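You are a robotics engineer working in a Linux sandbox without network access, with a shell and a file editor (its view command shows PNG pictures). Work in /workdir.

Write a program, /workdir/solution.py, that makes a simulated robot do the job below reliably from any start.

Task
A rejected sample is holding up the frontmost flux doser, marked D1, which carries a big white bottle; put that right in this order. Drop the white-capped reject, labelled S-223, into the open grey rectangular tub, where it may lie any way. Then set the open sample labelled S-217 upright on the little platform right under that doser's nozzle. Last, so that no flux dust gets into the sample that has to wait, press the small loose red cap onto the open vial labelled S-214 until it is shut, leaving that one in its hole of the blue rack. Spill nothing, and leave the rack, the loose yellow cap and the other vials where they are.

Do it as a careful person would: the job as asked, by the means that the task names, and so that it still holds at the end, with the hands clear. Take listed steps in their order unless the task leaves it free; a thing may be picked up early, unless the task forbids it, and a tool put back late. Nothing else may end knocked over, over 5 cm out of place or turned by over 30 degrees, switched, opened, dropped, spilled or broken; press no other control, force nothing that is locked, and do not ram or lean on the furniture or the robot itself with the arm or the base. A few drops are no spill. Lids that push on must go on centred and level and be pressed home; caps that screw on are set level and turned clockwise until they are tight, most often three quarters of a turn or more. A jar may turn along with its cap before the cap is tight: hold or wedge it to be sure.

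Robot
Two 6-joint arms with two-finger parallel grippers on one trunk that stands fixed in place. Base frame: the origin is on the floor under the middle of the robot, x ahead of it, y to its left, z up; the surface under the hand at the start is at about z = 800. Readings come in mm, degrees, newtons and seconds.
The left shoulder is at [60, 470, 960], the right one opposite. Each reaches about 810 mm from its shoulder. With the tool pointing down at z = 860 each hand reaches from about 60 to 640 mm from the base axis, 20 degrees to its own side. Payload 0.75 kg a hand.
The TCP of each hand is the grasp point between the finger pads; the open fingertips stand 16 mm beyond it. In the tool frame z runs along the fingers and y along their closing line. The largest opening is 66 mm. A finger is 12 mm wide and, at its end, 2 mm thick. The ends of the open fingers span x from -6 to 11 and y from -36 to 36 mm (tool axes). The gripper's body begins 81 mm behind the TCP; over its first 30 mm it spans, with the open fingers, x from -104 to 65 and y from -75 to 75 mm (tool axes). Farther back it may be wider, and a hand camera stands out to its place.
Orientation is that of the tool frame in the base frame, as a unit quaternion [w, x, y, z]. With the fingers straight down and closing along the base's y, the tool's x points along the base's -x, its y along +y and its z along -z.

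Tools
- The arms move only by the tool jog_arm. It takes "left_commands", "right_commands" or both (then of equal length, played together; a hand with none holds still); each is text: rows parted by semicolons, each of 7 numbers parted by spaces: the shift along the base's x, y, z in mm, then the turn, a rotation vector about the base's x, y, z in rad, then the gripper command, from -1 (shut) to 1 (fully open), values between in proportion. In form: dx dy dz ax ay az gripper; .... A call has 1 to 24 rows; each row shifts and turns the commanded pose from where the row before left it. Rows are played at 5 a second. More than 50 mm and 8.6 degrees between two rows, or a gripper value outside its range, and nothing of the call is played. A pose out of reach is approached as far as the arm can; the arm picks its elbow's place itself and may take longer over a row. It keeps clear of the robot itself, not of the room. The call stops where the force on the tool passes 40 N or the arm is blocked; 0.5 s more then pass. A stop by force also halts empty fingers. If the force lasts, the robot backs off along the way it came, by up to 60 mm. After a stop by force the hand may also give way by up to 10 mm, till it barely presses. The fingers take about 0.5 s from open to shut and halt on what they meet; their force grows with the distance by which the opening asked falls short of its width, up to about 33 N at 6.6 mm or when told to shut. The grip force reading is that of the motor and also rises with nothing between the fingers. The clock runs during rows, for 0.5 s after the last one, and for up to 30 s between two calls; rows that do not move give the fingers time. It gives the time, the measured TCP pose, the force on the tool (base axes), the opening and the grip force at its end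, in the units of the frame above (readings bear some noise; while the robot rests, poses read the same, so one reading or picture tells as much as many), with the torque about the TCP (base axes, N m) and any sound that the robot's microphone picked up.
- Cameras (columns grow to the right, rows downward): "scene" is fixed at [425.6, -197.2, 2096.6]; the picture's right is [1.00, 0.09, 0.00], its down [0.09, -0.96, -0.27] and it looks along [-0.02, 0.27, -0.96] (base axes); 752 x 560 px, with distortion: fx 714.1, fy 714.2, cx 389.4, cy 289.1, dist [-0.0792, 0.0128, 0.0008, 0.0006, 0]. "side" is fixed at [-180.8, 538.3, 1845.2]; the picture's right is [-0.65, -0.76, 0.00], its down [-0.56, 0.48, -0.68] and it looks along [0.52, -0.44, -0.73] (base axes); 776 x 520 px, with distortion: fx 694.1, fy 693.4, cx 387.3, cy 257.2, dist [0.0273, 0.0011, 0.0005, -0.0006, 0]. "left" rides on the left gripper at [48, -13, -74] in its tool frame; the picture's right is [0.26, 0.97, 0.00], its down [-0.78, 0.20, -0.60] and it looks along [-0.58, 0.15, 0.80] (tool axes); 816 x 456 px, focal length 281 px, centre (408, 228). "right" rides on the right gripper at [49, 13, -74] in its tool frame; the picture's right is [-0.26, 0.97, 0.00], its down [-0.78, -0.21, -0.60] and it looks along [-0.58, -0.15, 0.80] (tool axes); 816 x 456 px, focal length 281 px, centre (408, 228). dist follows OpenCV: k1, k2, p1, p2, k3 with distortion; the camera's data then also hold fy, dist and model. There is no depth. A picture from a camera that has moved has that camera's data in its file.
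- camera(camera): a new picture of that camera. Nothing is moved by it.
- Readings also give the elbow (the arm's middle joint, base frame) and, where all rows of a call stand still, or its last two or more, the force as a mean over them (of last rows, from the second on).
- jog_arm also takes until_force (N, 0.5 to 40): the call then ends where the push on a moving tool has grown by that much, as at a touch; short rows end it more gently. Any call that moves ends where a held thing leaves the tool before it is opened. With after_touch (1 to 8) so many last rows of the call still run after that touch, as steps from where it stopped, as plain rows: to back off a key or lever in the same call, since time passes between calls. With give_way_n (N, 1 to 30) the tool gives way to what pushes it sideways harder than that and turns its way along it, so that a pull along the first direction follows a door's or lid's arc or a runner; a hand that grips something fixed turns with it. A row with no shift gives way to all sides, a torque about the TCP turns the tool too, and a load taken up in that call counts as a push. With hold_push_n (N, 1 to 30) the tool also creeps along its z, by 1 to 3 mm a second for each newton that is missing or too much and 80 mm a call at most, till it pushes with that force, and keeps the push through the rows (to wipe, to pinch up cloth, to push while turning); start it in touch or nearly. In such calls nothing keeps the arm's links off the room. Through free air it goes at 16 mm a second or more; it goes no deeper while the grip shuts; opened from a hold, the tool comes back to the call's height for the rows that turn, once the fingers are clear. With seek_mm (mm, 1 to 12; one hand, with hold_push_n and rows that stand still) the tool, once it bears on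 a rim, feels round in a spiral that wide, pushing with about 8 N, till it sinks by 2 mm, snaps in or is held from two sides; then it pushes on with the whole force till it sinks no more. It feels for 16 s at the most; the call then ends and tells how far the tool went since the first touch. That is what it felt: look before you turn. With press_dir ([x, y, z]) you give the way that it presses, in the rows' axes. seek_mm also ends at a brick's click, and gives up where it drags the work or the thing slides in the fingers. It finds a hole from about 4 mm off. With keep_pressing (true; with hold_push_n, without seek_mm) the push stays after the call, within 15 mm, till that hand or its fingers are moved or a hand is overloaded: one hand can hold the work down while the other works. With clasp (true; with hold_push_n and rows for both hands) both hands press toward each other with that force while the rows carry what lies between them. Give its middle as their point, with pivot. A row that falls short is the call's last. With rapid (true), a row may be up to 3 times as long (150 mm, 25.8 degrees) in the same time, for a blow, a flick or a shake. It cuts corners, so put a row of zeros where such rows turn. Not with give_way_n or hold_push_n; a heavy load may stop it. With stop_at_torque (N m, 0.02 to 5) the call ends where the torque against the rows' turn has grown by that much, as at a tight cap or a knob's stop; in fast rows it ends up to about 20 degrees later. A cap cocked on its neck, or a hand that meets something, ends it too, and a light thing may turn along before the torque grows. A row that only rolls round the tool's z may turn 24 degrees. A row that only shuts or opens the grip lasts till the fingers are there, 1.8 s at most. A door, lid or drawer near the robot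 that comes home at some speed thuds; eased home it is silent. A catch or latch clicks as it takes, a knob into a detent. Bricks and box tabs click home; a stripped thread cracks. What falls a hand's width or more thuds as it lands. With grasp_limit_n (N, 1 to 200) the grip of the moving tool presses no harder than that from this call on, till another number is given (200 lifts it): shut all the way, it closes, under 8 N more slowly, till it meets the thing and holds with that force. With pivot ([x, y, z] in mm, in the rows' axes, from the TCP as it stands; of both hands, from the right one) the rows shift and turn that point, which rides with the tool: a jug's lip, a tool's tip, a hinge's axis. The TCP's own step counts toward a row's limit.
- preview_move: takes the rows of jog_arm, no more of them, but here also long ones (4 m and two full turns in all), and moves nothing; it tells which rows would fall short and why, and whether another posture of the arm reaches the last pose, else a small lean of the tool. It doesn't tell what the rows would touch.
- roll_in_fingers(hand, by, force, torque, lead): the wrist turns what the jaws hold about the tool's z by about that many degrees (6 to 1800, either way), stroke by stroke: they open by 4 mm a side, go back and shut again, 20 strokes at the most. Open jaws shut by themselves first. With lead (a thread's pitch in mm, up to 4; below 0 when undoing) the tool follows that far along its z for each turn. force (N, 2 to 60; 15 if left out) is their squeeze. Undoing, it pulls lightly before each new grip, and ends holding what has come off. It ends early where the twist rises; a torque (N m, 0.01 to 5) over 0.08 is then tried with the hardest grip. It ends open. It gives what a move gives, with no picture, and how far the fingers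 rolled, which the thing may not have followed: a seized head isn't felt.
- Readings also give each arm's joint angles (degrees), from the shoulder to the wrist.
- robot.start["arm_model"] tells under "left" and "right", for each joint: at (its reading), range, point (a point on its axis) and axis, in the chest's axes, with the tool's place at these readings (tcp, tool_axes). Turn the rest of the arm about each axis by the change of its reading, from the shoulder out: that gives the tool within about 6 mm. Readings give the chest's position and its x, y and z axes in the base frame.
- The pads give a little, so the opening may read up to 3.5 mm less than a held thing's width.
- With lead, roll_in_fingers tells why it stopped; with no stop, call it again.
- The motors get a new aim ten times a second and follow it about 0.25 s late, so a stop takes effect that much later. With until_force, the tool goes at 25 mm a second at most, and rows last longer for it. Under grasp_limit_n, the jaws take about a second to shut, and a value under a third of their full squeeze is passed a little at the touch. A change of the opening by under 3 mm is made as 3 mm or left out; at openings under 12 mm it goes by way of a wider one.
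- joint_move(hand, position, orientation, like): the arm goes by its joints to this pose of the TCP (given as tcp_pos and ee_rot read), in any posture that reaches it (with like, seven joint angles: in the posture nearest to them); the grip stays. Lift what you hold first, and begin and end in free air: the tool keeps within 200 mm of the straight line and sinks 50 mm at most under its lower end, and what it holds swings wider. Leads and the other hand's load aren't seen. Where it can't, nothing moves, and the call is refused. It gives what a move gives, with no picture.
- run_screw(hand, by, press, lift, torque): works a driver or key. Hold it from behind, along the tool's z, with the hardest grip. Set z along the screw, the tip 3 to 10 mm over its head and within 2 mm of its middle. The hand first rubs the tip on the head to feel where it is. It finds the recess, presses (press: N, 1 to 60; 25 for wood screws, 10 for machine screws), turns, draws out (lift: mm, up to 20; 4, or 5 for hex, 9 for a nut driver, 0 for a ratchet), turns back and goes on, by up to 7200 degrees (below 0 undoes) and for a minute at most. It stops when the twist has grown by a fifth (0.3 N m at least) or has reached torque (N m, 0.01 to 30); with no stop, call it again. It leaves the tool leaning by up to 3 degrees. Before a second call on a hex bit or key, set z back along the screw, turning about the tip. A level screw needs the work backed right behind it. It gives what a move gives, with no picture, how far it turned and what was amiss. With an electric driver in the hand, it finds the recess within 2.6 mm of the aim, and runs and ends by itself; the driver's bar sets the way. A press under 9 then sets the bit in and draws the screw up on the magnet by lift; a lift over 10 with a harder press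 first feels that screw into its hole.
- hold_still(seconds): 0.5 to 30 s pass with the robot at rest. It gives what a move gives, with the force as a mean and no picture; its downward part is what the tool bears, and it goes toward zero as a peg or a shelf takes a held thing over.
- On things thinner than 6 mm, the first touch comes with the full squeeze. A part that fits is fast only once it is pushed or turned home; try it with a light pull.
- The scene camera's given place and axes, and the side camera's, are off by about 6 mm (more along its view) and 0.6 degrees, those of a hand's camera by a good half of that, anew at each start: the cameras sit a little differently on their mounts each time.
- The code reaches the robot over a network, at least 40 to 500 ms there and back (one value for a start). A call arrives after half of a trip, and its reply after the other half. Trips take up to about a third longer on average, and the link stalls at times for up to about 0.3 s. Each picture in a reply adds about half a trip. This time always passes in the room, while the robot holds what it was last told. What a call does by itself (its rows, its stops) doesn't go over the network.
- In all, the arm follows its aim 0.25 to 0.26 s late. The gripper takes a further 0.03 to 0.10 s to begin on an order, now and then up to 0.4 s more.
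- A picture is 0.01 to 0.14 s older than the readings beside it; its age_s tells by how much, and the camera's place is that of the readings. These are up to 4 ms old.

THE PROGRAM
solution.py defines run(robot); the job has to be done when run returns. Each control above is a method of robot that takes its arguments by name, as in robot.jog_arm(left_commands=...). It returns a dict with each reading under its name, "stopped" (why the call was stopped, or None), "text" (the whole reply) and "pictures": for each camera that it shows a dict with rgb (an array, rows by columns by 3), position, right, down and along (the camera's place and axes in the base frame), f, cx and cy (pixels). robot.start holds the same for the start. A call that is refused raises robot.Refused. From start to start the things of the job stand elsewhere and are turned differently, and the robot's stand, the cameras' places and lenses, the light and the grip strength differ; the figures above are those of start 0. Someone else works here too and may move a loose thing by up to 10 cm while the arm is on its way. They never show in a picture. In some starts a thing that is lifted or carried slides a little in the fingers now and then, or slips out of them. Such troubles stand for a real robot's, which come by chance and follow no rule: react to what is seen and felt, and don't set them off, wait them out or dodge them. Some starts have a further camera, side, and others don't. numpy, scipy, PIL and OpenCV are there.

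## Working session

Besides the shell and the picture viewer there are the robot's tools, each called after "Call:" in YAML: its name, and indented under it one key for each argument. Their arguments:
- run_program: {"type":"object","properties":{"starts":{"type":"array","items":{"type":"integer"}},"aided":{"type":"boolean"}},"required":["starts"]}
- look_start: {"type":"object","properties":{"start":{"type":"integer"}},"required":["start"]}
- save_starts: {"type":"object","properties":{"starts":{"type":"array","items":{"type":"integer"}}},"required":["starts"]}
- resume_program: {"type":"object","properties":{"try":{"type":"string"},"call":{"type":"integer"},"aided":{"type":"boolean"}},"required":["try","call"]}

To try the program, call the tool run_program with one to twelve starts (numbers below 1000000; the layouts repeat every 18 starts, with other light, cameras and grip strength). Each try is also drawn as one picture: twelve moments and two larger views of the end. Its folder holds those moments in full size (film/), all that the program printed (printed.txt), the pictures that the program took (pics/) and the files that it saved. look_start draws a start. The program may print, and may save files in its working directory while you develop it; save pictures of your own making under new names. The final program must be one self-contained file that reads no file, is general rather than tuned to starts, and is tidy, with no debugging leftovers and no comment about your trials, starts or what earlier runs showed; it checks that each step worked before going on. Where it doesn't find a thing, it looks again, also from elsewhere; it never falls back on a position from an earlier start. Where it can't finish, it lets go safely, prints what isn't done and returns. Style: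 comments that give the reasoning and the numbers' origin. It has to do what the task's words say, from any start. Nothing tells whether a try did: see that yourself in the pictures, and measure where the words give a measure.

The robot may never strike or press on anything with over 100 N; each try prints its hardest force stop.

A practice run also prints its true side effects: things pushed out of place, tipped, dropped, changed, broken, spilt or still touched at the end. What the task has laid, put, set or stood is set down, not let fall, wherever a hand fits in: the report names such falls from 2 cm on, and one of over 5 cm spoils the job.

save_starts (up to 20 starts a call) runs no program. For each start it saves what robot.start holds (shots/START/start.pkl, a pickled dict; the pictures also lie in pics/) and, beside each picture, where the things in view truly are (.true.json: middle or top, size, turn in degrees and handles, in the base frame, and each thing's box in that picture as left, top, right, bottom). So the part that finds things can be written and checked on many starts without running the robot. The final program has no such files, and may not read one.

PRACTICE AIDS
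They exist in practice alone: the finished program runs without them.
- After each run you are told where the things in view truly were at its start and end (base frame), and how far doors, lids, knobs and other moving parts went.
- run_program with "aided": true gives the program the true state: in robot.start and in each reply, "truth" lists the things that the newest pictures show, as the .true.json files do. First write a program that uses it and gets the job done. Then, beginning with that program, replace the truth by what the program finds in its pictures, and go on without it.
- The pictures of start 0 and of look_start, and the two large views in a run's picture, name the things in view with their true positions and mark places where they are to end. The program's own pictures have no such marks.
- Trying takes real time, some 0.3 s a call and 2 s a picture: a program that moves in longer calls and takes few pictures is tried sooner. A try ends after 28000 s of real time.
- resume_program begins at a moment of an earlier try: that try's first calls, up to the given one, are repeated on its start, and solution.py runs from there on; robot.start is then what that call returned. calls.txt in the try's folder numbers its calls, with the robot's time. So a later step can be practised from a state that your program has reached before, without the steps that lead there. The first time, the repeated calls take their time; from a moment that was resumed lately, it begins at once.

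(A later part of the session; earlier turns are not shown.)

View /workdir/view/a.png

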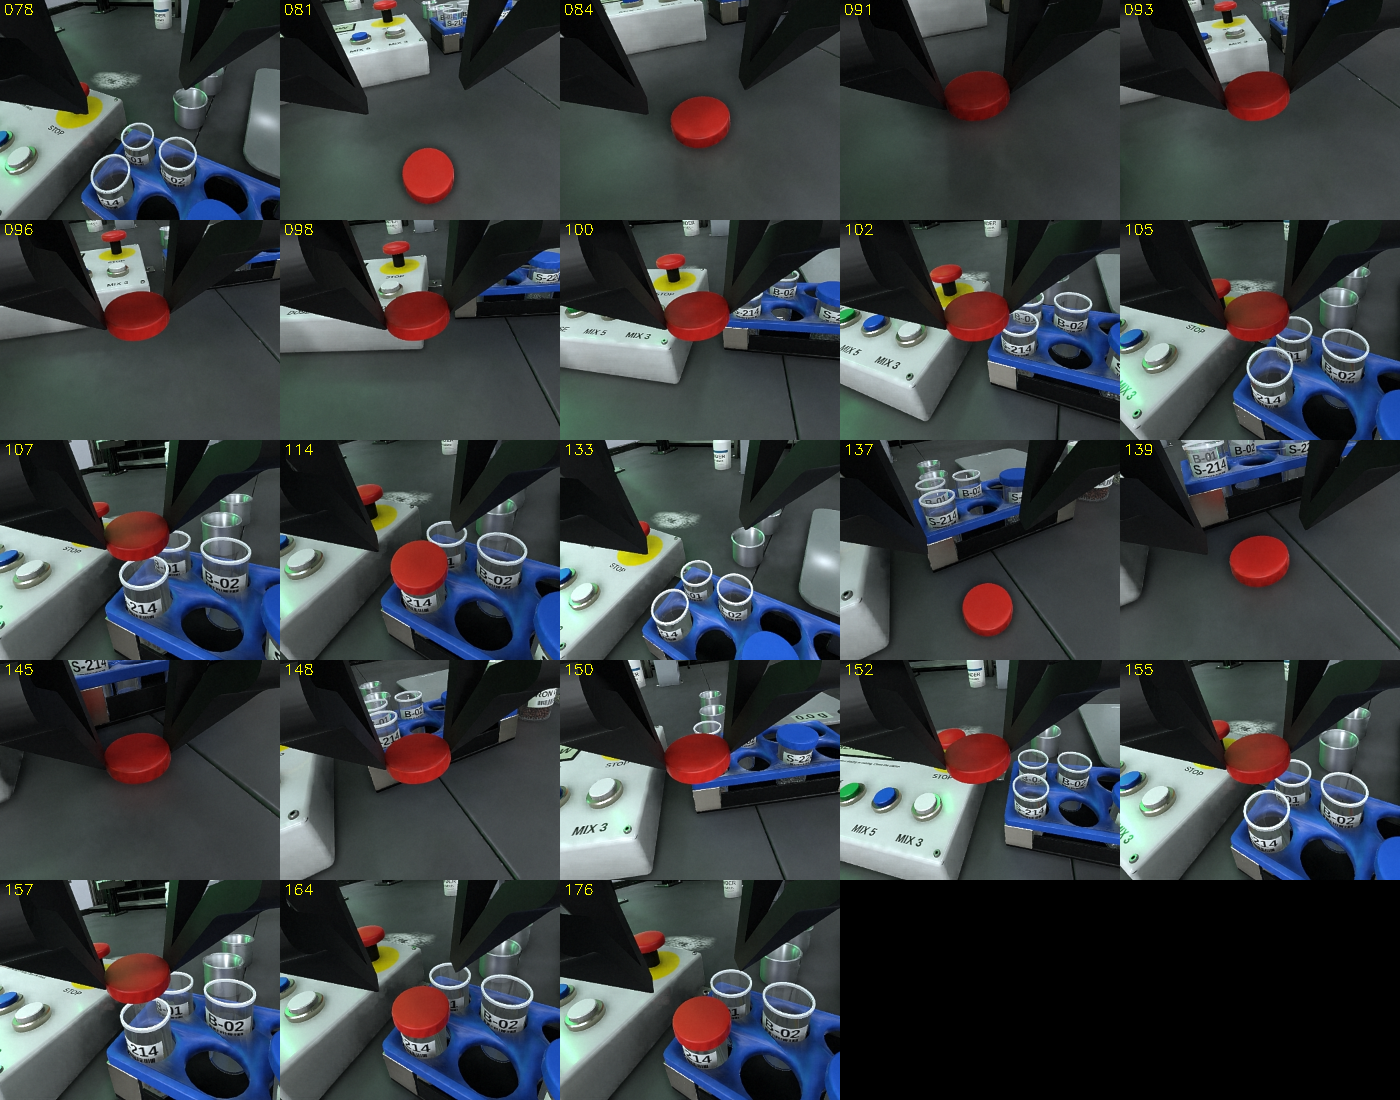

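Call:
run_program:
  starts: [521021,522022,523023,524024,525025,526026]

```text
start 521021: the program ran to its end; ended at 193 s after 101 calls; force stops 0; side effects: none; picture: runs/066_start521021/film.png
truly, at the start (base frame, mm): rejected sample vial middle [706.0, 370.0, 1026.0], turned -90.0 degrees; reject tub middle [447.0, 64.0, 856.0], turned 91.0 degrees; sample vial middle [374.0, 229.0, 831.0], turned 14.0 degrees; first doser stand top [706.0, 370.0, 995.0], turned -90.0 degrees; sample vial middle [435.0, -122.0, 835.0], turned -90.0 degrees; front mixer cup middle [481.0, 483.0, 1206.0], turned to 0.0 degrees (shut 0.0, open 360.0); front mixer clamp middle [471.0, 484.0, 1268.0], turned to 0.0 degrees (shut 0.0, open 155.0); front clamp shoe middle [471.0, 503.0, 1273.0], slid to -0.0 (shut 0.0, open 4.0); jar lid middle [449.0, -425.0, 859.0], turned -90.0 degrees; jar lid middle [449.0, -340.0, 859.0], turned -90.0 degrees; limestone jar middle [449.0, -425.0, 831.0], turned -90.0 degrees; iron ore jar middle [449.0, -340.0, 831.0], turned -90.0 degrees; reset switch middle [521.0, 328.0, 860.0], turned to 60.0 degrees (shut 0.0, open 60.0); sponge middle [464.0, -600.0, 816.0]; sample spoon middle [484.0, -515.0, 807.0], turned 0.0 degrees; vial cap middle [435.0, -206.0, 865.0], turned -90.0 degrees
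truly, at the end (base frame, mm): rejected sample vial middle [444.0, 60.0, 835.0], turned 158.0 degrees; reject tub middle [447.0, 64.0, 856.0], turned 91.0 degrees; sample vial middle [706.0, 370.0, 1026.0], turned 123.0 degrees; first doser stand top [706.0, 370.0, 995.0], turned -90.0 degrees; sample vial middle [436.0, -121.0, 835.0], turned -93.0 degrees; front mixer cup middle [481.0, 483.0, 1206.0], turned to 0.0 degrees (shut 0.0, open 360.0); front mixer clamp middle [471.0, 484.0, 1268.0], turned to 0.0 degrees (shut 0.0, open 155.0); front clamp shoe middle [471.0, 503.0, 1273.0], slid to -0.0 (shut 0.0, open 4.0); jar lid middle [449.0, -425.0, 859.0], turned -90.0 degrees; limestone jar middle [449.0, -425.0, 831.0], turned -90.0 degrees; jar lid middle [449.0, -340.0, 859.0], turned -90.0 degrees; sponge middle [464.0, -600.0, 816.0]; iron ore jar middle [449.0, -340.0, 831.0], turned -90.0 degrees; vial cap middle [350.0, -250.0, 804.0], turned -90.0 degrees
truly, parts that move: front mixer cup turns from 0 (shut) to 360 (open) degrees: 0 at the start, 0 to 0 on the way, 0 at the end; front mixer clamp turns from 0 (shut) to 155 (open) degrees: 0 at the start, 0 to 0 on the way, 0 at the end; front clamp shoe slides from 0 (shut) to 4 (open) mm: -0 at the start, -0 to -0 on the way, -0 at the end; reset switch turns from 0 (shut) to 60 (open) degrees: 60 at the start, 60 to 60 on the way, 60 at the end; main switch turns from 0 (shut) to 90 (open) degrees: 90 at the start, 90 to 90 on the way, 90 at the end; extraction switch turns from 0 (shut) to 60 (open) degrees: 60 at the start, 60 to 60 on the way, 60 at the end; doser dial turns from 0 (shut) to 135 (open) degrees: 0 at the start, 0 to 0 on the way, 0 at the end; grams dial turns from 0 (shut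) to 100 (open) degrees: 0 at the start, 0 to 0 on the way, 0 at the end
Done.

start 522022: the program ran to its end; ended at 199 s after 101 calls; force stops 0; side effects: none; picture: runs/066_start522022/film.png
truly, at the start (base frame, mm): rejected sample vial middle [706.0, 270.0, 1026.0], turned -90.0 degrees; reject tub middle [444.0, -81.0, 856.0], turned -91.0 degrees; sample vial middle [354.0, 138.0, 831.0], turned -134.0 degrees; first doser stand top [706.0, 270.0, 995.0], turned -90.0 degrees; sample vial middle [473.0, -222.0, 835.0], turned -90.0 degrees; front mixer cup middle [481.0, 383.0, 1206.0], turned to 0.0 degrees (shut 0.0, open 360.0); front clamp shoe middle [471.0, 403.0, 1273.0], slid to -0.0 (shut 0.0, open 4.0); front mixer clamp middle [471.0, 384.0, 1268.0], turned to 0.0 degrees (shut 0.0, open 155.0); jar lid middle [487.0, -440.0, 859.0], turned -90.0 degrees; jar lid middle [487.0, -525.0, 859.0], turned -90.0 degrees; vial cap middle [350.0, -350.0, 804.0], turned -90.0 degrees; vial cap middle [473.0, -306.0, 865.0], turned -90.0 degrees; iron ore jar middle [487.0, -440.0, 831.0], turned -90.0 degrees; limestone jar middle [487.0, -525.0, 831.0], turned -90.0 degrees; dosed sample vial middle [473.0, -306.0, 835.0], turned -90.0 degrees; small vial rack middle [494.0, -285.0, 821.0], turned -90.0 degrees
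truly, at the end (base frame, mm): rejected sample vial middle [442.0, -82.0, 835.0], turned 163.0 degrees; reject tub middle [444.0, -81.0, 856.0], turned -91.0 degrees; sample vial middle [706.0, 271.0, 1026.0], turned -112.0 degrees; first doser stand top [706.0, 270.0, 995.0], turned -90.0 degrees; sample vial middle [474.0, -222.0, 835.0], turned -90.0 degrees; front mixer cup middle [481.0, 383.0, 1206.0], turned to 0.0 degrees (shut 0.0, open 360.0); front clamp shoe middle [471.0, 403.0, 1273.0], slid to -0.0 (shut 0.0, open 4.0); front mixer clamp middle [471.0, 384.0, 1268.0], turned to 0.0 degrees (shut 0.0, open 155.0); vial cap middle [350.0, -350.0, 804.0], turned -90.0 degrees; jar lid middle [487.0, -525.0, 859.0], turned -90.0 degrees; jar lid middle [487.0, -440.0, 859.0], turned -90.0 degrees; limestone jar middle [487.0, -525.0, 831.0], turned -90.0 degrees; iron ore jar middle [487.0, -440.0, 831.0], turned -90.0 degrees; vial cap middle [473.0, -306.0, 865.0], turned -90.0 degrees
truly, parts that move: front mixer cup turns from 0 (shut) to 360 (open) degrees: 0 at the start, 0 to 0 on the way, 0 at the end; front clamp shoe slides from 0 (shut) to 4 (open) mm: -0 at the start, -0 to -0 on the way, -0 at the end; front mixer clamp turns from 0 (shut) to 155 (open) degrees: 0 at the start, 0 to 0 on the way, 0 at the end; reset switch turns from 0 (shut) to 60 (open) degrees: 60 at the start, 60 to 60 on the way, 60 at the end; main switch turns from 0 (shut) to 90 (open) degrees: 90 at the start, 90 to 90 on the way, 90 at the end; extraction switch turns from 0 (shut) to 60 (open) degrees: 60 at the start, 60 to 60 on the way, 60 at the end; doser dial turns from 0 (shut) to 135 (open) degrees: 0 at the start, 0 to 0 on the way, 0 at the end; grams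 dial turns from 0 (shut) to 100 (open) degrees: 0 at the start, 0 to 0 on the way, 0 at the end
Done.

start 523023: the program ran to its end; ended at 212 s after 102 calls; force stops 0; side effects: none; picture: runs/066_start523023/film.png
truly, at the start (base frame, mm): rejected sample vial middle [706.0, 320.0, 1026.0], turned -90.0 degrees; reject tub middle [360.0, 1.0, 856.0], turned -179.0 degrees; sample vial middle [287.0, 85.0, 831.0], turned 75.0 degrees; first doser stand top [706.0, 320.0, 995.0], turned -90.0 degrees; sample vial middle [555.0, -172.0, 835.0], turned -90.0 degrees; front mixer cup middle [481.0, 433.0, 1206.0], turned to 0.0 degrees (shut 0.0, open 360.0); front mixer clamp middle [471.0, 434.0, 1268.0], turned to 0.0 degrees (shut 0.0, open 155.0); front clamp shoe middle [471.0, 453.0, 1273.0], slid to -0.0 (shut 0.0, open 4.0); vial cap middle [350.0, -300.0, 804.0], turned -90.0 degrees; jar lid middle [569.0, -475.0, 859.0], turned -90.0 degrees; jar lid middle [569.0, -390.0, 859.0], turned -90.0 degrees; reset switch middle [521.0, 278.0, 860.0], turned to 60.0 degrees (shut 0.0, open 60.0); limestone jar middle [569.0, -475.0, 831.0], turned -90.0 degrees; iron ore jar middle [569.0, -390.0, 831.0], turned -90.0 degrees; vial cap middle [555.0, -256.0, 865.0], turned -90.0 degrees; vial cap middle [706.0, 320.0, 1056.0], turned -90.0 degrees
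truly, at the end (base frame, mm): rejected sample vial middle [364.0, -2.0, 837.0], turned 170.0 degrees; reject tub middle [360.0, 1.0, 856.0], turned -179.0 degrees; sample vial middle [706.0, 320.0, 1026.0], turned -177.0 degrees; first doser stand top [706.0, 320.0, 995.0], turned -90.0 degrees; sample vial middle [556.0, -172.0, 835.0], turned -90.0 degrees; front mixer cup middle [481.0, 433.0, 1206.0], turned to 0.0 degrees (shut 0.0, open 360.0); front clamp shoe middle [471.0, 453.0, 1273.0], slid to -0.0 (shut 0.0, open 4.0); front mixer clamp middle [471.0, 434.0, 1268.0], turned to 0.0 degrees (shut 0.0, open 155.0); vial cap middle [350.0, -300.0, 804.0], turned -90.0 degrees
truly, parts that move: front mixer cup turns from 0 (shut) to 360 (open) degrees: 0 at the start, 0 to 0 on the way, 0 at the end; front mixer clamp turns from 0 (shut) to 155 (open) degrees: 0 at the start, 0 to 0 on the way, 0 at the end; front clamp shoe slides from 0 (shut) to 4 (open) mm: -0 at the start, -0 to -0 on the way, -0 at the end; reset switch turns from 0 (shut) to 60 (open) degrees: 60 at the start, 60 to 60 on the way, 60 at the end; main switch turns from 0 (shut) to 90 (open) degrees: 90 at the start, 90 to 90 on the way, 90 at the end; extraction switch turns from 0 (shut) to 60 (open) degrees: 60 at the start, 60 to 60 on the way, 60 at the end; doser dial turns from 0 (shut) to 135 (open) degrees: 0 at the start, 0 to 0 on the way, 0 at the end; grams dial turns from 0 (shut) to 100 (open) degrees: 0 at the start, 0 to 0 on the way, 0 at the end
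Done.

start 524024: the program ran to its end; ended at 186 s after 98 calls; force stops 0; side effects: none; picture: runs/066_start524024/film.png
truly, at the start (base frame, mm): rejected sample vial middle [706.0, 320.0, 1026.0], turned -90.0 degrees; reject tub middle [267.0, 64.0, 856.0], turned 127.0 degrees; sample vial middle [430.0, 193.0, 831.0], turned -99.0 degrees; first doser stand top [706.0, 320.0, 995.0], turned -90.0 degrees; sample vial middle [471.0, -172.0, 835.0], turned -90.0 degrees; front mixer cup middle [481.0, 433.0, 1206.0], turned to 0.0 degrees (shut 0.0, open 360.0); front mixer clamp middle [471.0, 434.0, 1268.0], turned to 0.0 degrees (shut 0.0, open 155.0); jar lid middle [485.0, -475.0, 859.0], turned -90.0 degrees; jar lid middle [485.0, -390.0, 859.0], turned -90.0 degrees; limestone jar middle [485.0, -475.0, 831.0], turned -90.0 degrees; iron ore jar middle [485.0, -390.0, 831.0], turned -90.0 degrees; vial cap middle [350.0, -300.0, 804.0], turned -90.0 degrees; vial cap middle [471.0, -256.0, 865.0], turned -90.0 degrees; reset switch middle [521.0, 278.0, 860.0], turned to 60.0 degrees (shut 0.0, open 60.0); dosed sample vial middle [471.0, -256.0, 835.0], turned -90.0 degrees; sponge middle [500.0, -650.0, 816.0]
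truly, at the end (base frame, mm): rejected sample vial middle [268.0, 63.0, 835.0], turned -139.0 degrees; reject tub middle [267.0, 64.0, 856.0], turned 127.0 degrees; sample vial middle [706.0, 320.0, 1026.0], turned -83.0 degrees; first doser stand top [706.0, 320.0, 995.0], turned -90.0 degrees; sample vial middle [471.0, -170.0, 835.0], turned -89.0 degrees; front mixer cup middle [481.0, 433.0, 1206.0], turned to 0.0 degrees (shut 0.0, open 360.0); front mixer clamp middle [471.0, 434.0, 1268.0], turned to 0.0 degrees (shut 0.0, open 155.0); jar lid middle [485.0, -475.0, 859.0], turned -90.0 degrees; jar lid middle [485.0, -390.0, 859.0], turned -90.0 degrees; vial cap middle [350.0, -300.0, 804.0], turned -90.0 degrees; limestone jar middle [485.0, -475.0, 831.0], turned -90.0 degrees; iron ore jar middle [485.0, -390.0, 831.0], turned -90.0 degrees
truly, parts that move: front mixer cup turns from 0 (shut) to 360 (open) degrees: 0 at the start, 0 to 0 on the way, 0 at the end; front mixer clamp turns from 0 (shut) to 155 (open) degrees: 0 at the start, 0 to 0 on the way, 0 at the end; reset switch turns from 0 (shut) to 60 (open) degrees: 60 at the start, 60 to 60 on the way, 60 at the end; main switch turns from 0 (shut) to 90 (open) degrees: 90 at the start, 90 to 90 on the way, 90 at the end; extraction switch turns from 0 (shut) to 60 (open) degrees: 60 at the start, 60 to 60 on the way, 60 at the end; doser dial turns from 0 (shut) to 135 (open) degrees: 0 at the start, 0 to 0 on the way, 0 at the end; grams dial turns from 0 (shut) to 100 (open) degrees: 0 at the start, 0 to 0 on the way, 0 at the end; dose button slides from 0 (shut) to 4 (open) mm: -0 at the start, -0 to -0 on the way, -0 at the end
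Done.

start 525025: the program ran to its end; ended at 244 s after 111 calls; force stops 0; side effects: none; picture: runs/066_start525025/film.png
truly, at the start (base frame, mm): rejected sample vial middle [706.0, 420.0, 1026.0], turned -90.0 degrees; reject tub middle [363.0, 189.0, 856.0], turned -55.0 degrees; sample vial middle [464.0, 293.0, 831.0], turned 20.0 degrees; first doser stand top [706.0, 420.0, 995.0], turned -90.0 degrees; sample vial middle [562.0, -72.0, 835.0], turned -90.0 degrees; front mixer clamp middle [471.0, 534.0, 1268.0], turned to 0.0 degrees (shut 0.0, open 155.0); front mixer cup middle [481.0, 533.0, 1206.0], turned to 0.0 degrees (shut 0.0, open 360.0); jar lid middle [576.0, -375.0, 859.0], turned -90.0 degrees; limestone jar middle [576.0, -375.0, 831.0], turned -90.0 degrees; jar lid middle [576.0, -290.0, 859.0], turned -90.0 degrees; vial cap middle [350.0, -200.0, 804.0], turned -90.0 degrees
truly, at the end (base frame, mm): rejected sample vial middle [365.0, 189.0, 835.0], turned -123.0 degrees; reject tub middle [363.0, 189.0, 856.0], turned -55.0 degrees; sample vial middle [705.0, 422.0, 1026.0], turned 101.0 degrees; first doser stand top [706.0, 420.0, 995.0], turned -90.0 degrees; sample vial middle [562.0, -72.0, 835.0], turned -90.0 degrees; front mixer cup middle [481.0, 533.0, 1206.0], turned to 0.0 degrees (shut 0.0, open 360.0); front mixer clamp middle [471.0, 534.0, 1268.0], turned to 0.0 degrees (shut 0.0, open 155.0)
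truly, parts that move: front mixer clamp turns from 0 (shut) to 155 (open) degrees: 0 at the start, 0 to 0 on the way, 0 at the end; front mixer cup turns from 0 (shut) to 360 (open) degrees: 0 at the start, 0 to 0 on the way, 0 at the end; reset switch turns from 0 (shut) to 60 (open) degrees: 60 at the start, 60 to 60 on the way, 60 at the end; main switch turns from 0 (shut) to 90 (open) degrees: 90 at the start, 90 to 90 on the way, 90 at the end; extraction switch turns from 0 (shut) to 60 (open) degrees: 60 at the start, 60 to 60 on the way, 60 at the end; doser dial turns from 0 (shut) to 135 (open) degrees: 0 at the start, 0 to 0 on the way, 0 at the end; grams dial turns from 0 (shut) to 100 (open) degrees: 0 at the start, 0 to 0 on the way, 0 at the end; dose button slides from 0 (shut) to 4 (open) mm: -0 at the start, -0 to -0 on the way, -0 at the end
Stopped: there is no room to take the red cap. Not done: shut S-214 with the red cap.

start 526026: the program ran to its end; ended at 216 s after 102 calls; force stops 0; side effects: none; picture: runs/066_start526026/film.png
truly, at the start (base frame, mm): rejected sample vial middle [706.0, 320.0, 1026.0], turned -90.0 degrees; reject tub middle [235.0, 190.0, 856.0], turned -91.0 degrees; sample vial middle [350.0, 179.0, 831.0], turned -144.0 degrees; first doser stand top [706.0, 320.0, 995.0], turned -90.0 degrees; sample vial middle [419.0, -172.0, 835.0], turned -90.0 degrees; front mixer cup middle [481.0, 433.0, 1206.0], turned to 0.0 degrees (shut 0.0, open 360.0); front mixer clamp middle [471.0, 434.0, 1268.0], turned to 0.0 degrees (shut 0.0, open 155.0); jar lid middle [433.0, -475.0, 859.0], turned -90.0 degrees; jar lid middle [433.0, -390.0, 859.0], turned -90.0 degrees; limestone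 jar middle [433.0, -475.0, 831.0], turned -90.0 degrees; iron ore jar middle [433.0, -390.0, 831.0], turned -90.0 degrees; vial cap middle [419.0, -256.0, 865.0], turned -90.0 degrees; vial cap middle [350.0, -300.0, 804.0], turned -90.0 degrees; dosed sample vial middle [419.0, -256.0, 835.0], turned -90.0 degrees; sample spoon middle [468.0, -565.0, 807.0], turned 0.0 degrees; dosing cap middle [706.0, 320.0, 1286.0], turned -90.0 degrees
truly, at the end (base frame, mm): rejected sample vial middle [237.0, 190.0, 821.0], turned -44.0 degrees; reject tub middle [235.0, 190.0, 856.0], turned -91.0 degrees; sample vial middle [705.0, 320.0, 1026.0], turned -23.0 degrees; first doser stand top [706.0, 320.0, 995.0], turned -90.0 degrees; sample vial middle [418.0, -173.0, 835.0], turned -86.0 degrees; front mixer cup middle [481.0, 433.0, 1206.0], turned to 0.0 degrees (shut 0.0, open 360.0); front mixer clamp middle [471.0, 434.0, 1268.0], turned to 0.0 degrees (shut 0.0, open 155.0); jar lid middle [433.0, -475.0, 859.0], turned -90.0 degrees; jar lid middle [433.0, -390.0, 859.0], turned -90.0 degrees; limestone jar middle [433.0, -475.0, 831.0], turned -90.0 degrees; iron ore jar middle [433.0, -390.0, 831.0], turned -90.0 degrees; vial cap middle [350.0, -300.0, 804.0], turned -90.0 degrees; sponge middle [448.0, -650.0, 816.0]; vial cap middle [419.0, -256.0, 865.0], turned -90.0 degrees; sample spoon middle [468.0, -565.0, 807.0], turned 0.0 degrees; dosed sample vial middle [419.0, -256.0, 835.0], turned -90.0 degrees
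truly, parts that move: front mixer cup turns from 0 (shut) to 360 (open) degrees: 0 at the start, 0 to 0 on the way, 0 at the end; front mixer clamp turns from 0 (shut) to 155 (open) degrees: 0 at the start, 0 to 0 on the way, 0 at the end; main switch turns from 0 (shut) to 90 (open) degrees: 90 at the start, 90 to 90 on the way, 90 at the end; reset switch turns from 0 (shut) to 60 (open) degrees: 60 at the start, 60 to 60 on the way, 60 at the end; extraction switch turns from 0 (shut) to 60 (open) degrees: 60 at the start, 60 to 60 on the way, 60 at the end; doser dial turns from 0 (shut) to 135 (open) degrees: 0 at the start, 0 to 0 on the way, 0 at the end; grams dial turns from 0 (shut) to 100 (open) degrees: 0 at the start, 0 to 0 on the way, 0 at the end; dose button slides from 0 (shut) to 4 (open) mm: -0 at the start, -0 to -0 on the way, -0 at the end
Done.
```

```bash
cd /workdir; ls runs | tail -8; ls runs/066_start525025 runs/066_start525025/pics | tail -80; cat runs/066_start525025/printed.txt | tail -30
```

```text
065_start519019
065_start520020
066_start521021
066_start522022
066_start523023
066_start524024
066_start525025
066_start526026
printed.txt
solution.py

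runs/066_start525025/pics:
000_left.json
000_left.png
000_right.json
000_right.png
000_scene.json
000_scene.png
000_side.json
000_side.png
006_scene.json
006_scene.png
010_left.json
010_left.png
012_left.json
012_left.png
015_left.json
015_left.png
020_left.json
020_left.png
024_left.json
024_left.png
027_scene.json
027_scene.png
033_scene.json
033_scene.png
034_scene.json
034_scene.png
038_left.json
038_left.png
040_left.json
040_left.png
047_left.json
047_left.png
056_scene.json
056_scene.png
060_left.json
060_left.png
062_left.json
062_left.png
072_left.json
072_left.png
074_left.json
074_left.png
077_left.json
077_left.png
079_left.json
079_left.png
082_left.json
082_left.png
086_left.json
086_left.png
089_scene.json
089_scene.png
093_right.json
093_right.png
096_right.json
096_right.png
099_right.json
099_right.png
108_right.json
108_right.png
111_right.json
111_right.png
113_right.json
113_right.png
115_right.json
115_right.png
117_right.json
117_right.png
119_right.json
119_right.png
122_right.json
122_right.png
131_scene.json
131_scene.png
134_right.json
134_right.png
Stopped: there is no room to take the red cap. Not done: shut S-214 with the red cap.
```

```bash
cd /workdir; wc -l src/*; cat src/e_job.py | sed -n 1,400p
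```

```text
    73 src/a_geom.py
   289 src/b_see.py
   300 src/c_find.py
   577 src/d_arm.py
   702 src/e_job.py
    34 src/z_debug.py
  1975 total


# ---------------------------------------------------------------------------
# The job
# ---------------------------------------------------------------------------
SIDE_PITCH = 25.0  # the hand then passes 19 mm under the doser's barrel, and its camera 19 mm over the bench
CAP_PITCH = 65.0  # steep enough for the hand's camera to clear the bench and the rack's vials
CAP_LEAN = 10.0  # the cap's near edge then hangs 6 mm lower than its far one
FINGERTIP = np.array([4.5, 0.0, 16.0])  # the middle of the fingers' ends, in tool axes
FINGER_EDGE = np.array([8.3, 0.0, 16.0])  # their lowest point while the hand leans
PARKING = {"left": (190, 510, 1120), "right": (190, -510, 1120)}  # beside the bench, out of the cameras' way
ATTEMPTS = 8


class Job:
    """What is known of the bench, and the three steps. Each step can be begun again at any point."""

    def __init__(self, robot):
        self.robot = robot
        self.left, self.right = Arm(robot, "left"), Arm(robot, "right")
        self.left.other, self.right.other = self.right, self.left
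        self.room, self.machine = Room(), None
        self.first_view = Picture(robot.start["pictures"]["scene"])
        self.spot_machine(self.first_view)
        for arm in (self.left, self.right):
            # A hand may begin nearer to the machine than the fixed camera's error of up to 25 mm,
            # or inside one of the coarse boxes. Back toward its shoulder there is room.
            free = arm.clearance(self.room, arm.here[None], leeway=np.inf)[0]
            if free < 25:
                arm.way_out = [shifted(arm.here, heading(bearing(arm.link.shoulder - arm.tcp)) * (60 - free))]
        # Where things were last seen: the middles of the tub's opening, of rims and of the cap's top.
        self.tub = self.tub_yaw = self.sample = self.cap = self.waiting = self.rims = self.fallen = None
        self.reject_is_out = self.sample_is_set = self.cap_is_on = False
        self.hidden_tub = np.zeros(3)  # where the tub stood when the hand last hid all of it

    # --- looking round ---

    def look(self, arm):
        return arm.look(self.machine.yaw if self.machine else 0.0)

    def back_out(self, arm):
        while arm.way_out:
            arm.slide(arm.way_out[-1], 8)
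            del arm.way_out[-1]  # only now, so that no corner is cut after a stop

    def park(self, arm):
        self.back_out(arm)
        parked = pose_of(PARKING[arm.hand], 0, arm.held.pitch if arm.held else 90)  # nothing held is tipped
        if arm.held:
            parked[0] += 130 * np.cos(np.radians(parked[4]))  # so that the wrist has room
        if np.abs(arm.here - parked).max() > 15:
            arm.travel(self.room, parked)

    def fixed_view(self, camera="scene"):
        picture = Picture(self.robot.camera(camera=camera)["pictures"][camera])
        keep(picture)  # DBG
        return picture

    def views(self):
        """Pictures of the bench: from the fixed cameras first, then from the empty hands held over it."""
        for camera in ("scene", "side"):
            if camera in self.robot.start["pictures"]:
                yield self.fixed_view(camera)
        for arm, side in ((self.left, 1), (self.right, -1)):
            if not arm.held:
                arm.open(arm.OPEN, 1)
                for x, y, pitch in ((240, 280, 80), (240, 90, 80), (330, 170, 95)):
                    arm.travel(self.room, pose_of((x, side * y, 1070), -side * 15, pitch))
                    yield self.look(arm)
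                self.park(arm)

    def look_for(self, *needed):
        """Find the loose things anew, with both arms out of the way. Returns those of the needed
        ones that no view shows."""
        self.park(self.left)
        self.park(self.right)
        # S-217 comes after the things that could be taken for it: the reject and the rack's vials.
        spotters = {"the tub": self.spot_tub, "S-223": self.spot_reject, "the rack": self.spot_rack,
                    "S-214": self.spot_waiting, "S-217": self.spot_sample, "the red cap": self.spot_cap}
        if "S-223" not in needed:
            del spotters["S-223"]
        for picture in self.views():
            if self.machine or self.spot_machine(picture):
                self.machine.adopt(picture)
                spotters = {name: spot for name, spot in spotters.items() if not spot(picture)}
            note("survey: missing", [name for name in needed if name in spotters], "tub", self.tub, self.tub_yaw, "sample", self.sample, "cap", self.cap, "waiting", self.waiting)  # DBG
            if not spotters.keys() & needed:
                break
        self.park(self.left)
        self.park(self.right)
        return [name for name in needed if name in spotters]

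    def survey(self, *needed):
        missing = self.look_for(*needed)
        if missing:
            raise Stuck("cannot find " + " and ".join(missing))

    def spot_machine(self, picture):
        self.machine = find_machine(picture)
        if self.machine:
            self.room.put_machine(self.machine)
        return self.machine is not None

    def spot_tub(self, picture):
        score, middle, yaw = find_tub(picture, self.machine.bench_places(3, TUB_H, 25), self.reject_is_out)
        if score > 0.72:
            self.tub, self.tub_yaw = middle, yaw
            self.room.put("tub", middle, yaw, TUB_L, TUB_W, BENCH_Z + TUB_H)
        return score > 0.72

    def spot_reject(self, picture):
        """Out of its cup it is in the tub or, if it has slipped from the fingers, on the bench."""
        def is_free(place):  # under the left arm's ways, with no known thing in the line of sight
            sight = place + np.outer(np.linspace(0, 120, 25), picture.pos - place) / (picture.pos - place)[2]
            return (apart(place, self.left.link.shoulder) < 750 and self.machine.free_bench(place[None], 0)[0]
                    and self.room.distance(sight).min() > 0)

        self.fallen = None
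        self.room.boxes.pop("S-223", None)
        if self.spot_tub(picture) and tub_is_filled(picture, self.tub, self.tub_yaw):
            return True
        self.fallen = find_fallen(picture, self.first_view, is_free)
        note("fallen", self.fallen and (self.fallen[0], self.fallen[1][:, 2]))  # DBG
        if self.fallen:
            self.room.put("S-223", self.fallen[0], 0, 2 * CAP_R, 2 * CAP_R, self.fallen[0][2])
        return self.fallen is not None

    def spot_rack(self, picture):
        rack = find_rack(picture, self.machine)
        if rack:
            self.room.put("rack", *rack, RACK_L, RACK_W, BENCH_Z + RACK_FLOOR + VIAL_H + CAP_LID)
        return rack is not None

    def spot_sample(self, picture):
        """S-217 is the one open vial that stands on the bench itself."""
        if "rack" not in self.room.boxes:
            return False
        places = self.machine.bench_places(2, VIAL_H, 10)
        yellow = picture.sample("yellow", picture.project(places)) > 0.4  # the yellow cap's edge shines like a rim
        score, rim = find_rims(picture, places[~yellow & (self.room.distance(places - UP * 30, ["S-217"]) > 8)], 1)[0]
        if score > 0.6:
            self.sample = rim
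            self.room.put("S-217", rim, 0, 2 * VIAL_R, 2 * VIAL_R, BENCH_Z + VIAL_H)
        return score > 0.6

    def spot_cap(self, picture):
        caps = [cap for cap in find_caps(picture, "red", BENCH_Z + CAP_H)
                if self.machine.free_bench(cap[None], 10)[0] and self.room.distance(cap[None])[0] > 8]
        if caps:
            self.cap = caps[0]
        return bool(caps) or self.cap_is_on

    def spot_waiting(self, picture):
        """The samples stand in the rack's front row, with the blanks behind them. S-214 is the
        one that is open, or on which the red cap has been laid."""
        rack = find_rack(picture, self.machine)
        if rack is None:
            return False
        middle, yaw = rack
        holes = at_height(middle, BENCH_Z + RACK_FLOOR + VIAL_H) + rack_holes(yaw)
        places = (holes[:, None] + grid(span(7.5, 1.5), span(7.5, 1.5), [0])).reshape(-1, 3)
        rims = [rim for score, rim in find_rims(picture, places, 6) if score > 0.65]
        caps = [cap - UP * CAP_LID for cap in find_caps(picture, "red", holes[0, 2] + CAP_LID)
                if np.linalg.norm(holes - cap, axis=1).min() < 14]
        back = heading(yaw + 90) * np.sign(heading(yaw + 90) @ heading(self.machine.yaw))
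        front = [vial for vial in caps or rims if (vial - middle) @ back < 0]
        if front and rims:
            self.waiting, self.rims, self.cap_is_on = front[0], np.array(rims), bool(caps)
        return bool(front and rims)

    def sight(self, arm, outline_from, place, least, name, extra=5.0, needed=True):
        """Fix the hand's position on a thing that should be at this place, and return the picture.

        It is only looked for as far off as the readings' error can explain, or `extra` mm more:
        beyond that it has been moved, and the fixed camera has to tell where to.
        """
        picture = self.look(arm)
        reach = 2.5 * arm.spread() + extra
        share, found = locate(picture, outline_from, place, reach, min(reach, 18))
        note("  sight", name, share, found - place, "reach %.0f" % reach)  # DBG
        if share > least and np.linalg.norm(found - place) < reach:
            arm.fix(picture, found - place)
        elif needed:
            arm.unsettle(8, 0.3)
            raise Again("%s is not seen where it was" % name)
        return picture

    def gauge(self, arm, picture, outline_from, searches, least):
        """Measure by its top how the held thing sits: it shifts as the fingers shut, and may slide
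        or turn between them. Searches: (mm, degrees), tried in turn."""
        held = arm.held
        for reach, lean in searches:
            upright = Rotation.align_vectors([arm.axes @ held.axis], [UP])[0].as_matrix()
            share, top, turn = locate_leaning(picture, outline_from, arm.in_room(held.top), reach,
                                              upright, arm.axes[:, 1], lean)
            note("  gauge", share, "top", arm.in_hand(top) - held.top, "lean", float(np.degrees(np.arcsin(np.cross(held.axis, arm.axes.T @ turn[:, 2])[1]))))  # DBG
            top, axis = arm.in_hand(top), arm.axes.T @ turn[:, 2]
            if share > least and abs(top[1]) < 3 and np.linalg.norm(np.cross(top, axis)) < 13:  # between the pads
                held.seen(top, axis, arm.in_hand(picture.pos))
                note("    held", held.top, held.pitch)  # DBG
                return

    def vial_grasp(self, name, top, pitch, under=14.0, enough=25.0):
        """(clearance, poses) of the best grasp so far under the top of a vial on the bench, and of the way down."""
        azimuths = span(120, 5)
        plans = [[pose_of(top + UP * (up - under) - heading(azimuth) * 4 * (pitch < 45), azimuth, pitch)
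                  for up in (0, 25, under + 41)] for azimuth in azimuths]
        awkward = 0.02 * np.abs(azimuths - bearing(top - self.left.link.shoulder))
        return self.left.best(self.room, plans, [name, "bench"], awkward, enough, gap=56)

    def take_vial(self, name, top, outline_from, plan):
        """Take a vial from the bench, after a look from above and one from just over the grasp."""
        arm = self.left
        grasp, _, above = plan
        arm.open(56, 1)
        arm.travel(self.room, aimed(top, grasp[3], max(grasp[4], 50), [0, 0, 90]))
        self.sight(arm, outline_from, top, 0.6, name)
        arm.slide(above)
        self.sight(arm, outline_from, top, 0.3, name)  # from here a rim may have the white panel behind it
        arm.way_out = [above]
        arm.slide(grasp)
        arm.settle(1.5, 4)
        arm.grasp(name, at_height(top, BENCH_Z), 2 * VIAL_R, top[2] - BENCH_Z)
        del self.room.boxes[name]
        self.back_out(arm)

    def set_down(self, arm, wanted=lambda spot: True):
        """Stand what the arm holds on the nearest free and wanted spot of the bench."""
        self.back_out(arm)
        held = arm.held
        spots = self.machine.to_world(grid(np.arange(-440, -199, 30), np.arange(-560, 41, 30), [BENCH_Z]))
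        spots = spots[self.room.distance(spots + UP * 30) > 50]
        if self.cap is not None and held.name != "the red cap":
            spots = spots[np.linalg.norm(spots - self.cap, axis=1) > 90]
        for spot in spots[np.argsort(np.linalg.norm(spots - arm.tcp, axis=1))]:
            azimuths = span(120, 10)
            plans = [[held.upright(spot + UP * up, azimuth) for up in (0, 25, 55)] for azimuth in azimuths]
            awkward = 0.02 * np.abs(azimuths - arm.pose[3])
            free, (down, hover, above) = arm.best(self.room, plans, ["bench"], awkward, gap=56)
            if free > 24 and wanted(spot):
                break
        else:
            raise Stuck("there is no free spot for %s" % held.name)
        note("set down", down)  # DBG
        arm.travel(self.room, hover)
        arm.way_out = [above]
        arm.slide(shifted(down, -UP * 8), 3, touch=True)  # past any error of height, so that it stands
        arm.relax()
        arm.open(56, 4)
        self.back_out(arm)

    # --- at the doser ---

    def fix_on_doser(self, least, with_reject=False, **how):
        return self.sight(self.left, lambda eye: doser_outline(eye, with_reject), self.machine.origin,
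                          least, "D1", **how)

    def doser_azimuth(self, height, pitch):
        """The direction from which to reach a vial in the cup at this height. The farther from the right,
        the more room beside the mixer; but the straighter the elbow, whose friction then reads like a push."""
        seat, azimuths = self.machine.origin + UP * (SEAT_Z + height), np.arange(10, 26, 2.5)
        plans = [[pose_of(seat - heading(azimuth) * back + UP * up, azimuth, pitch)
                  for back, up in ((4, 0), (4, 21), (50, 21))] for azimuth in azimuths + self.machine.yaw]
        free, plan = self.left.best(self.room, plans, DOSER_PARTS, 0.1 * azimuths, enough=28, fingers=False)
        note("doser plan", free, plan[0])  # DBG
        if free < 5:
            raise Stuck("D1 is out of reach")
        return plan[0, 3]

    def view_doser(self):
        """Look at the doser from 130 mm off, well clear of it whatever the readings' error."""
        arm = self.left
        arm.open(arm.OPEN, 1)
        views = [[pose_of(self.machine.origin + UP * 1055 - heading(azimuth) * 130, azimuth, SIDE_PITCH)]
                 for azimuth in np.arange(10, 70, 5) + self.machine.yaw]
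        arm.travel(self.room, arm.best(self.room, views, enough=60)[1][0])
        return self.fix_on_doser(0.55, extra=25)

    def stands_in_cup(self, picture, outline_from, height, least):
        """Whether the picture shows a vial's top where it is when the vial stands in the cup. The bore
        leaves it 3 mm of play; its distance shows only in its size, which blur changes by several mm."""
        expected = self.machine.origin + UP * (SEAT_Z + height)
        share, top = locate(picture, outline_from, expected, 10)
        note("  in cup", share, top - expected)  # DBG
        sight = (top - picture.pos) / np.linalg.norm(top - picture.pos)
        return share > least and np.linalg.norm(np.cross(top - expected, sight)) < 5 and apart(top, expected) < 14

    # --- step 1: the reject ---

    def take_reject(self):
        """Take it by its glass, midway between the cup's edge and its cap. The TCP stays 4 mm short of
        the vial's axis, which keeps the hand's body that much farther from the barrel."""
        arm, seat, height = self.left, self.machine.origin + UP * SEAT_Z, VIAL_H + CAP_LID
        self.view_doser()
        azimuth = self.doser_azimuth(40, SIDE_PITCH)
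        grasp = pose_of(seat + UP * 40 - heading(azimuth) * 4, azimuth, SIDE_PITCH)
        outside = shifted(grasp, -heading(azimuth) * 50)
        arm.travel(self.room, outside)
        if not self.stands_in_cup(self.fix_on_doser(0.4, True), white_cap_outline, height, 0.6):
            self.reject_is_out = True
            raise Again("S-223 does not stand under the nozzle")
        arm.way_out = [outside]
        arm.slide(grasp)
        self.fix_on_doser(0.25, True, needed=False)
        arm.settle(1.5)
        arm.grasp("S-223", seat, 2 * VIAL_R, height)
        # The cup is 14.5 mm deep and the nozzle is 25 mm over the cap: the lift has to end in between,
        # at 19 mm. Its first stroke aims low, as the shoulder's friction can make it 7 mm longer.
        arm.way_out = [shifted(outside, UP * 19), shifted(grasp, UP * 19)]
        rest = 15.0
        for _ in range(4):
            arm.slide(shifted(arm.here, UP * rest), 6)
            picture = self.fix_on_doser(0.2, needed=False)
            share, top = locate(picture, white_cap_outline, arm.in_room(arm.held.top), 15)
            if share > 0.65:
                arm.held.foot = arm.in_hand(top) - arm.held.axis * height
            rest = SEAT_Z + 19 - arm.in_room(arm.held.foot)[2]
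            note("  lifted", share, float(19 - rest), arm.held.foot, truly(arm, "rejected sample vial", seat))  # DBG
            if rest < 3:
                break
        arm.way_out = [shifted(arm.here, UP * rest - heading(azimuth) * 50)]
        self.back_out(arm)
        self.reject_is_out = True

    def take_standing_reject(self, top):
        free, plan = max((self.vial_grasp("S-223", top, pitch, 25) for pitch in (SIDE_PITCH, 35, 45)),
                         key=lambda grasp: min(grasp[0], 15))
        note("fallen plan", free, plan[0])  # DBG
        if free < 3:
            raise Stuck("there is no room to take S-223 from the bench")
        self.take_vial("S-223", top, lambda eye: cap_outline(eye, "white"), plan)

    def take_lying_reject(self, top, axis):
        """Take it across its glass, with the fingertips 2 mm over the bench. It turns into line as they shut."""
        arm = self.left
        options = grid(bearing(axis) + grid(span(180, 180), span(15, 15)).sum(1), [90, 75, 60, 105], [36, 26, 46])
        plans = [[pose_of(at_height(top - axis * along, BENCH_Z + FINGERTIP[2] + up), azimuth, pitch)
                  for up in (2, 25, 70)] for azimuth, pitch, along in options]
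        free, plan = arm.best(self.room, plans, ["bench", "S-223"], np.abs(options[:, 1] - 90) * 0.2, gap=48)
        note("fallen plan", free, plan[0])  # DBG
        if free < 3:
            raise Stuck("there is no room to take S-223 from the bench")
        arm.open(48, 1)
        arm.travel(self.room, plan[2])
        cap = top - axis * CAP_H / 2
        shifts = [patch - cap for patch, size in self.look(arm).blobs("white", 0.6, cap[2])
                  if 18 < size < 45 and apart(patch, cap) < 40]
        note("  fallen shifts", shifts)  # DBG
        if not shifts:
            raise Again("S-223 is not seen where it lay")
        grasp, hover, view = shifted(plan, max(shifts, key=axis.dot))  # the label is white too, but lower down
        arm.way_out = [view]
        arm.slide(hover)
        arm.slide(grasp, 6, touch=True)
        arm.grasp("S-223", at_height(grasp, BENCH_Z), 2 * VIAL_R, 2 * CAP_R)
        del self.room.boxes["S-223"]
        self.back_out(arm)

    def drop_reject(self):
        """Let it go with its foot inside the opening, so that it cannot bounce off the rim."""
        arm, held = self.left, self.left.held
        outward = bearing(self.tub - arm.link.shoulder)
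        azimuths, depth = outward + span(60, 10), 10
        if held.height < VIAL_H:  # held lying, it only fits in lengthwise, and could meet the rim
            azimuths, depth = self.tub_yaw + grid(span(360, 180), span(20, 20)).sum(1), -5
        options = grid(azimuths, [90, 80, 70, 60])

        def plan(azimuth, pitch):
            """A view with the tub beside the vial in the picture; over the opening; and down till
            the vial's foot is inside. At a pitch of 40 the hand's camera stays over the rim."""
            return [aimed(self.tub, azimuth, pitch, [0, 85, 95])] + [
                aimed(self.tub + UP * up, azimuth, max(held.pitch, 40), held.foot) for up in (18, -depth)]

        awkward = (90 - options[:, 1]) * 0.2 + np.abs(options[:, 0] - outward - 30) * 0.05
        free, (view, hover, low) = arm.best(self.room, [plan(*o) for o in options], ["tub"], awkward, enough=40)
        note("tub plan", free, view)  # DBG
        if free < 0:
            raise Stuck("the tub is out of reach")
        arm.travel(self.room, view)
        self.sight(arm, lambda eye: tub_outline(eye, self.tub_yaw), self.tub, 0.5, "the tub")
        above = shifted(hover, UP * 30)
        arm.follow(np.r_[between(arm.here, above, 25, 6), eased(above, hover, 12)])
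        arm.way_out = [above]
        # The hand now hides most of the tub from the fixed camera, but some of its rim shows, and
        # must not have moved. If the tub then turns out to stand where it stood, it was only hidden.
        shown = far_tub_outline(self.tub_yaw).scores(self.fixed_view(), self.tub[None], 2)[0]
        note("  peek", float(shown))  # DBG
        if shown < 0.12 and apart(self.tub, self.hidden_tub) > 5:
            self.hidden_tub = self.tub
            raise Again("the tub is not seen under the hand")
        arm.slide(low)
        note("  low", truly(arm, "rejected sample vial", self.tub), truly(arm, "reject tub", self.tub))  # DBG
        arm.open(arm.OPEN, 4)

    def remove_reject(self):
        """The step is only done once the reject is seen in the tub."""
        self.survey("the tub")
        if not (self.left.held or self.reject_is_out):
            self.take_reject()
        if self.left.held:
```

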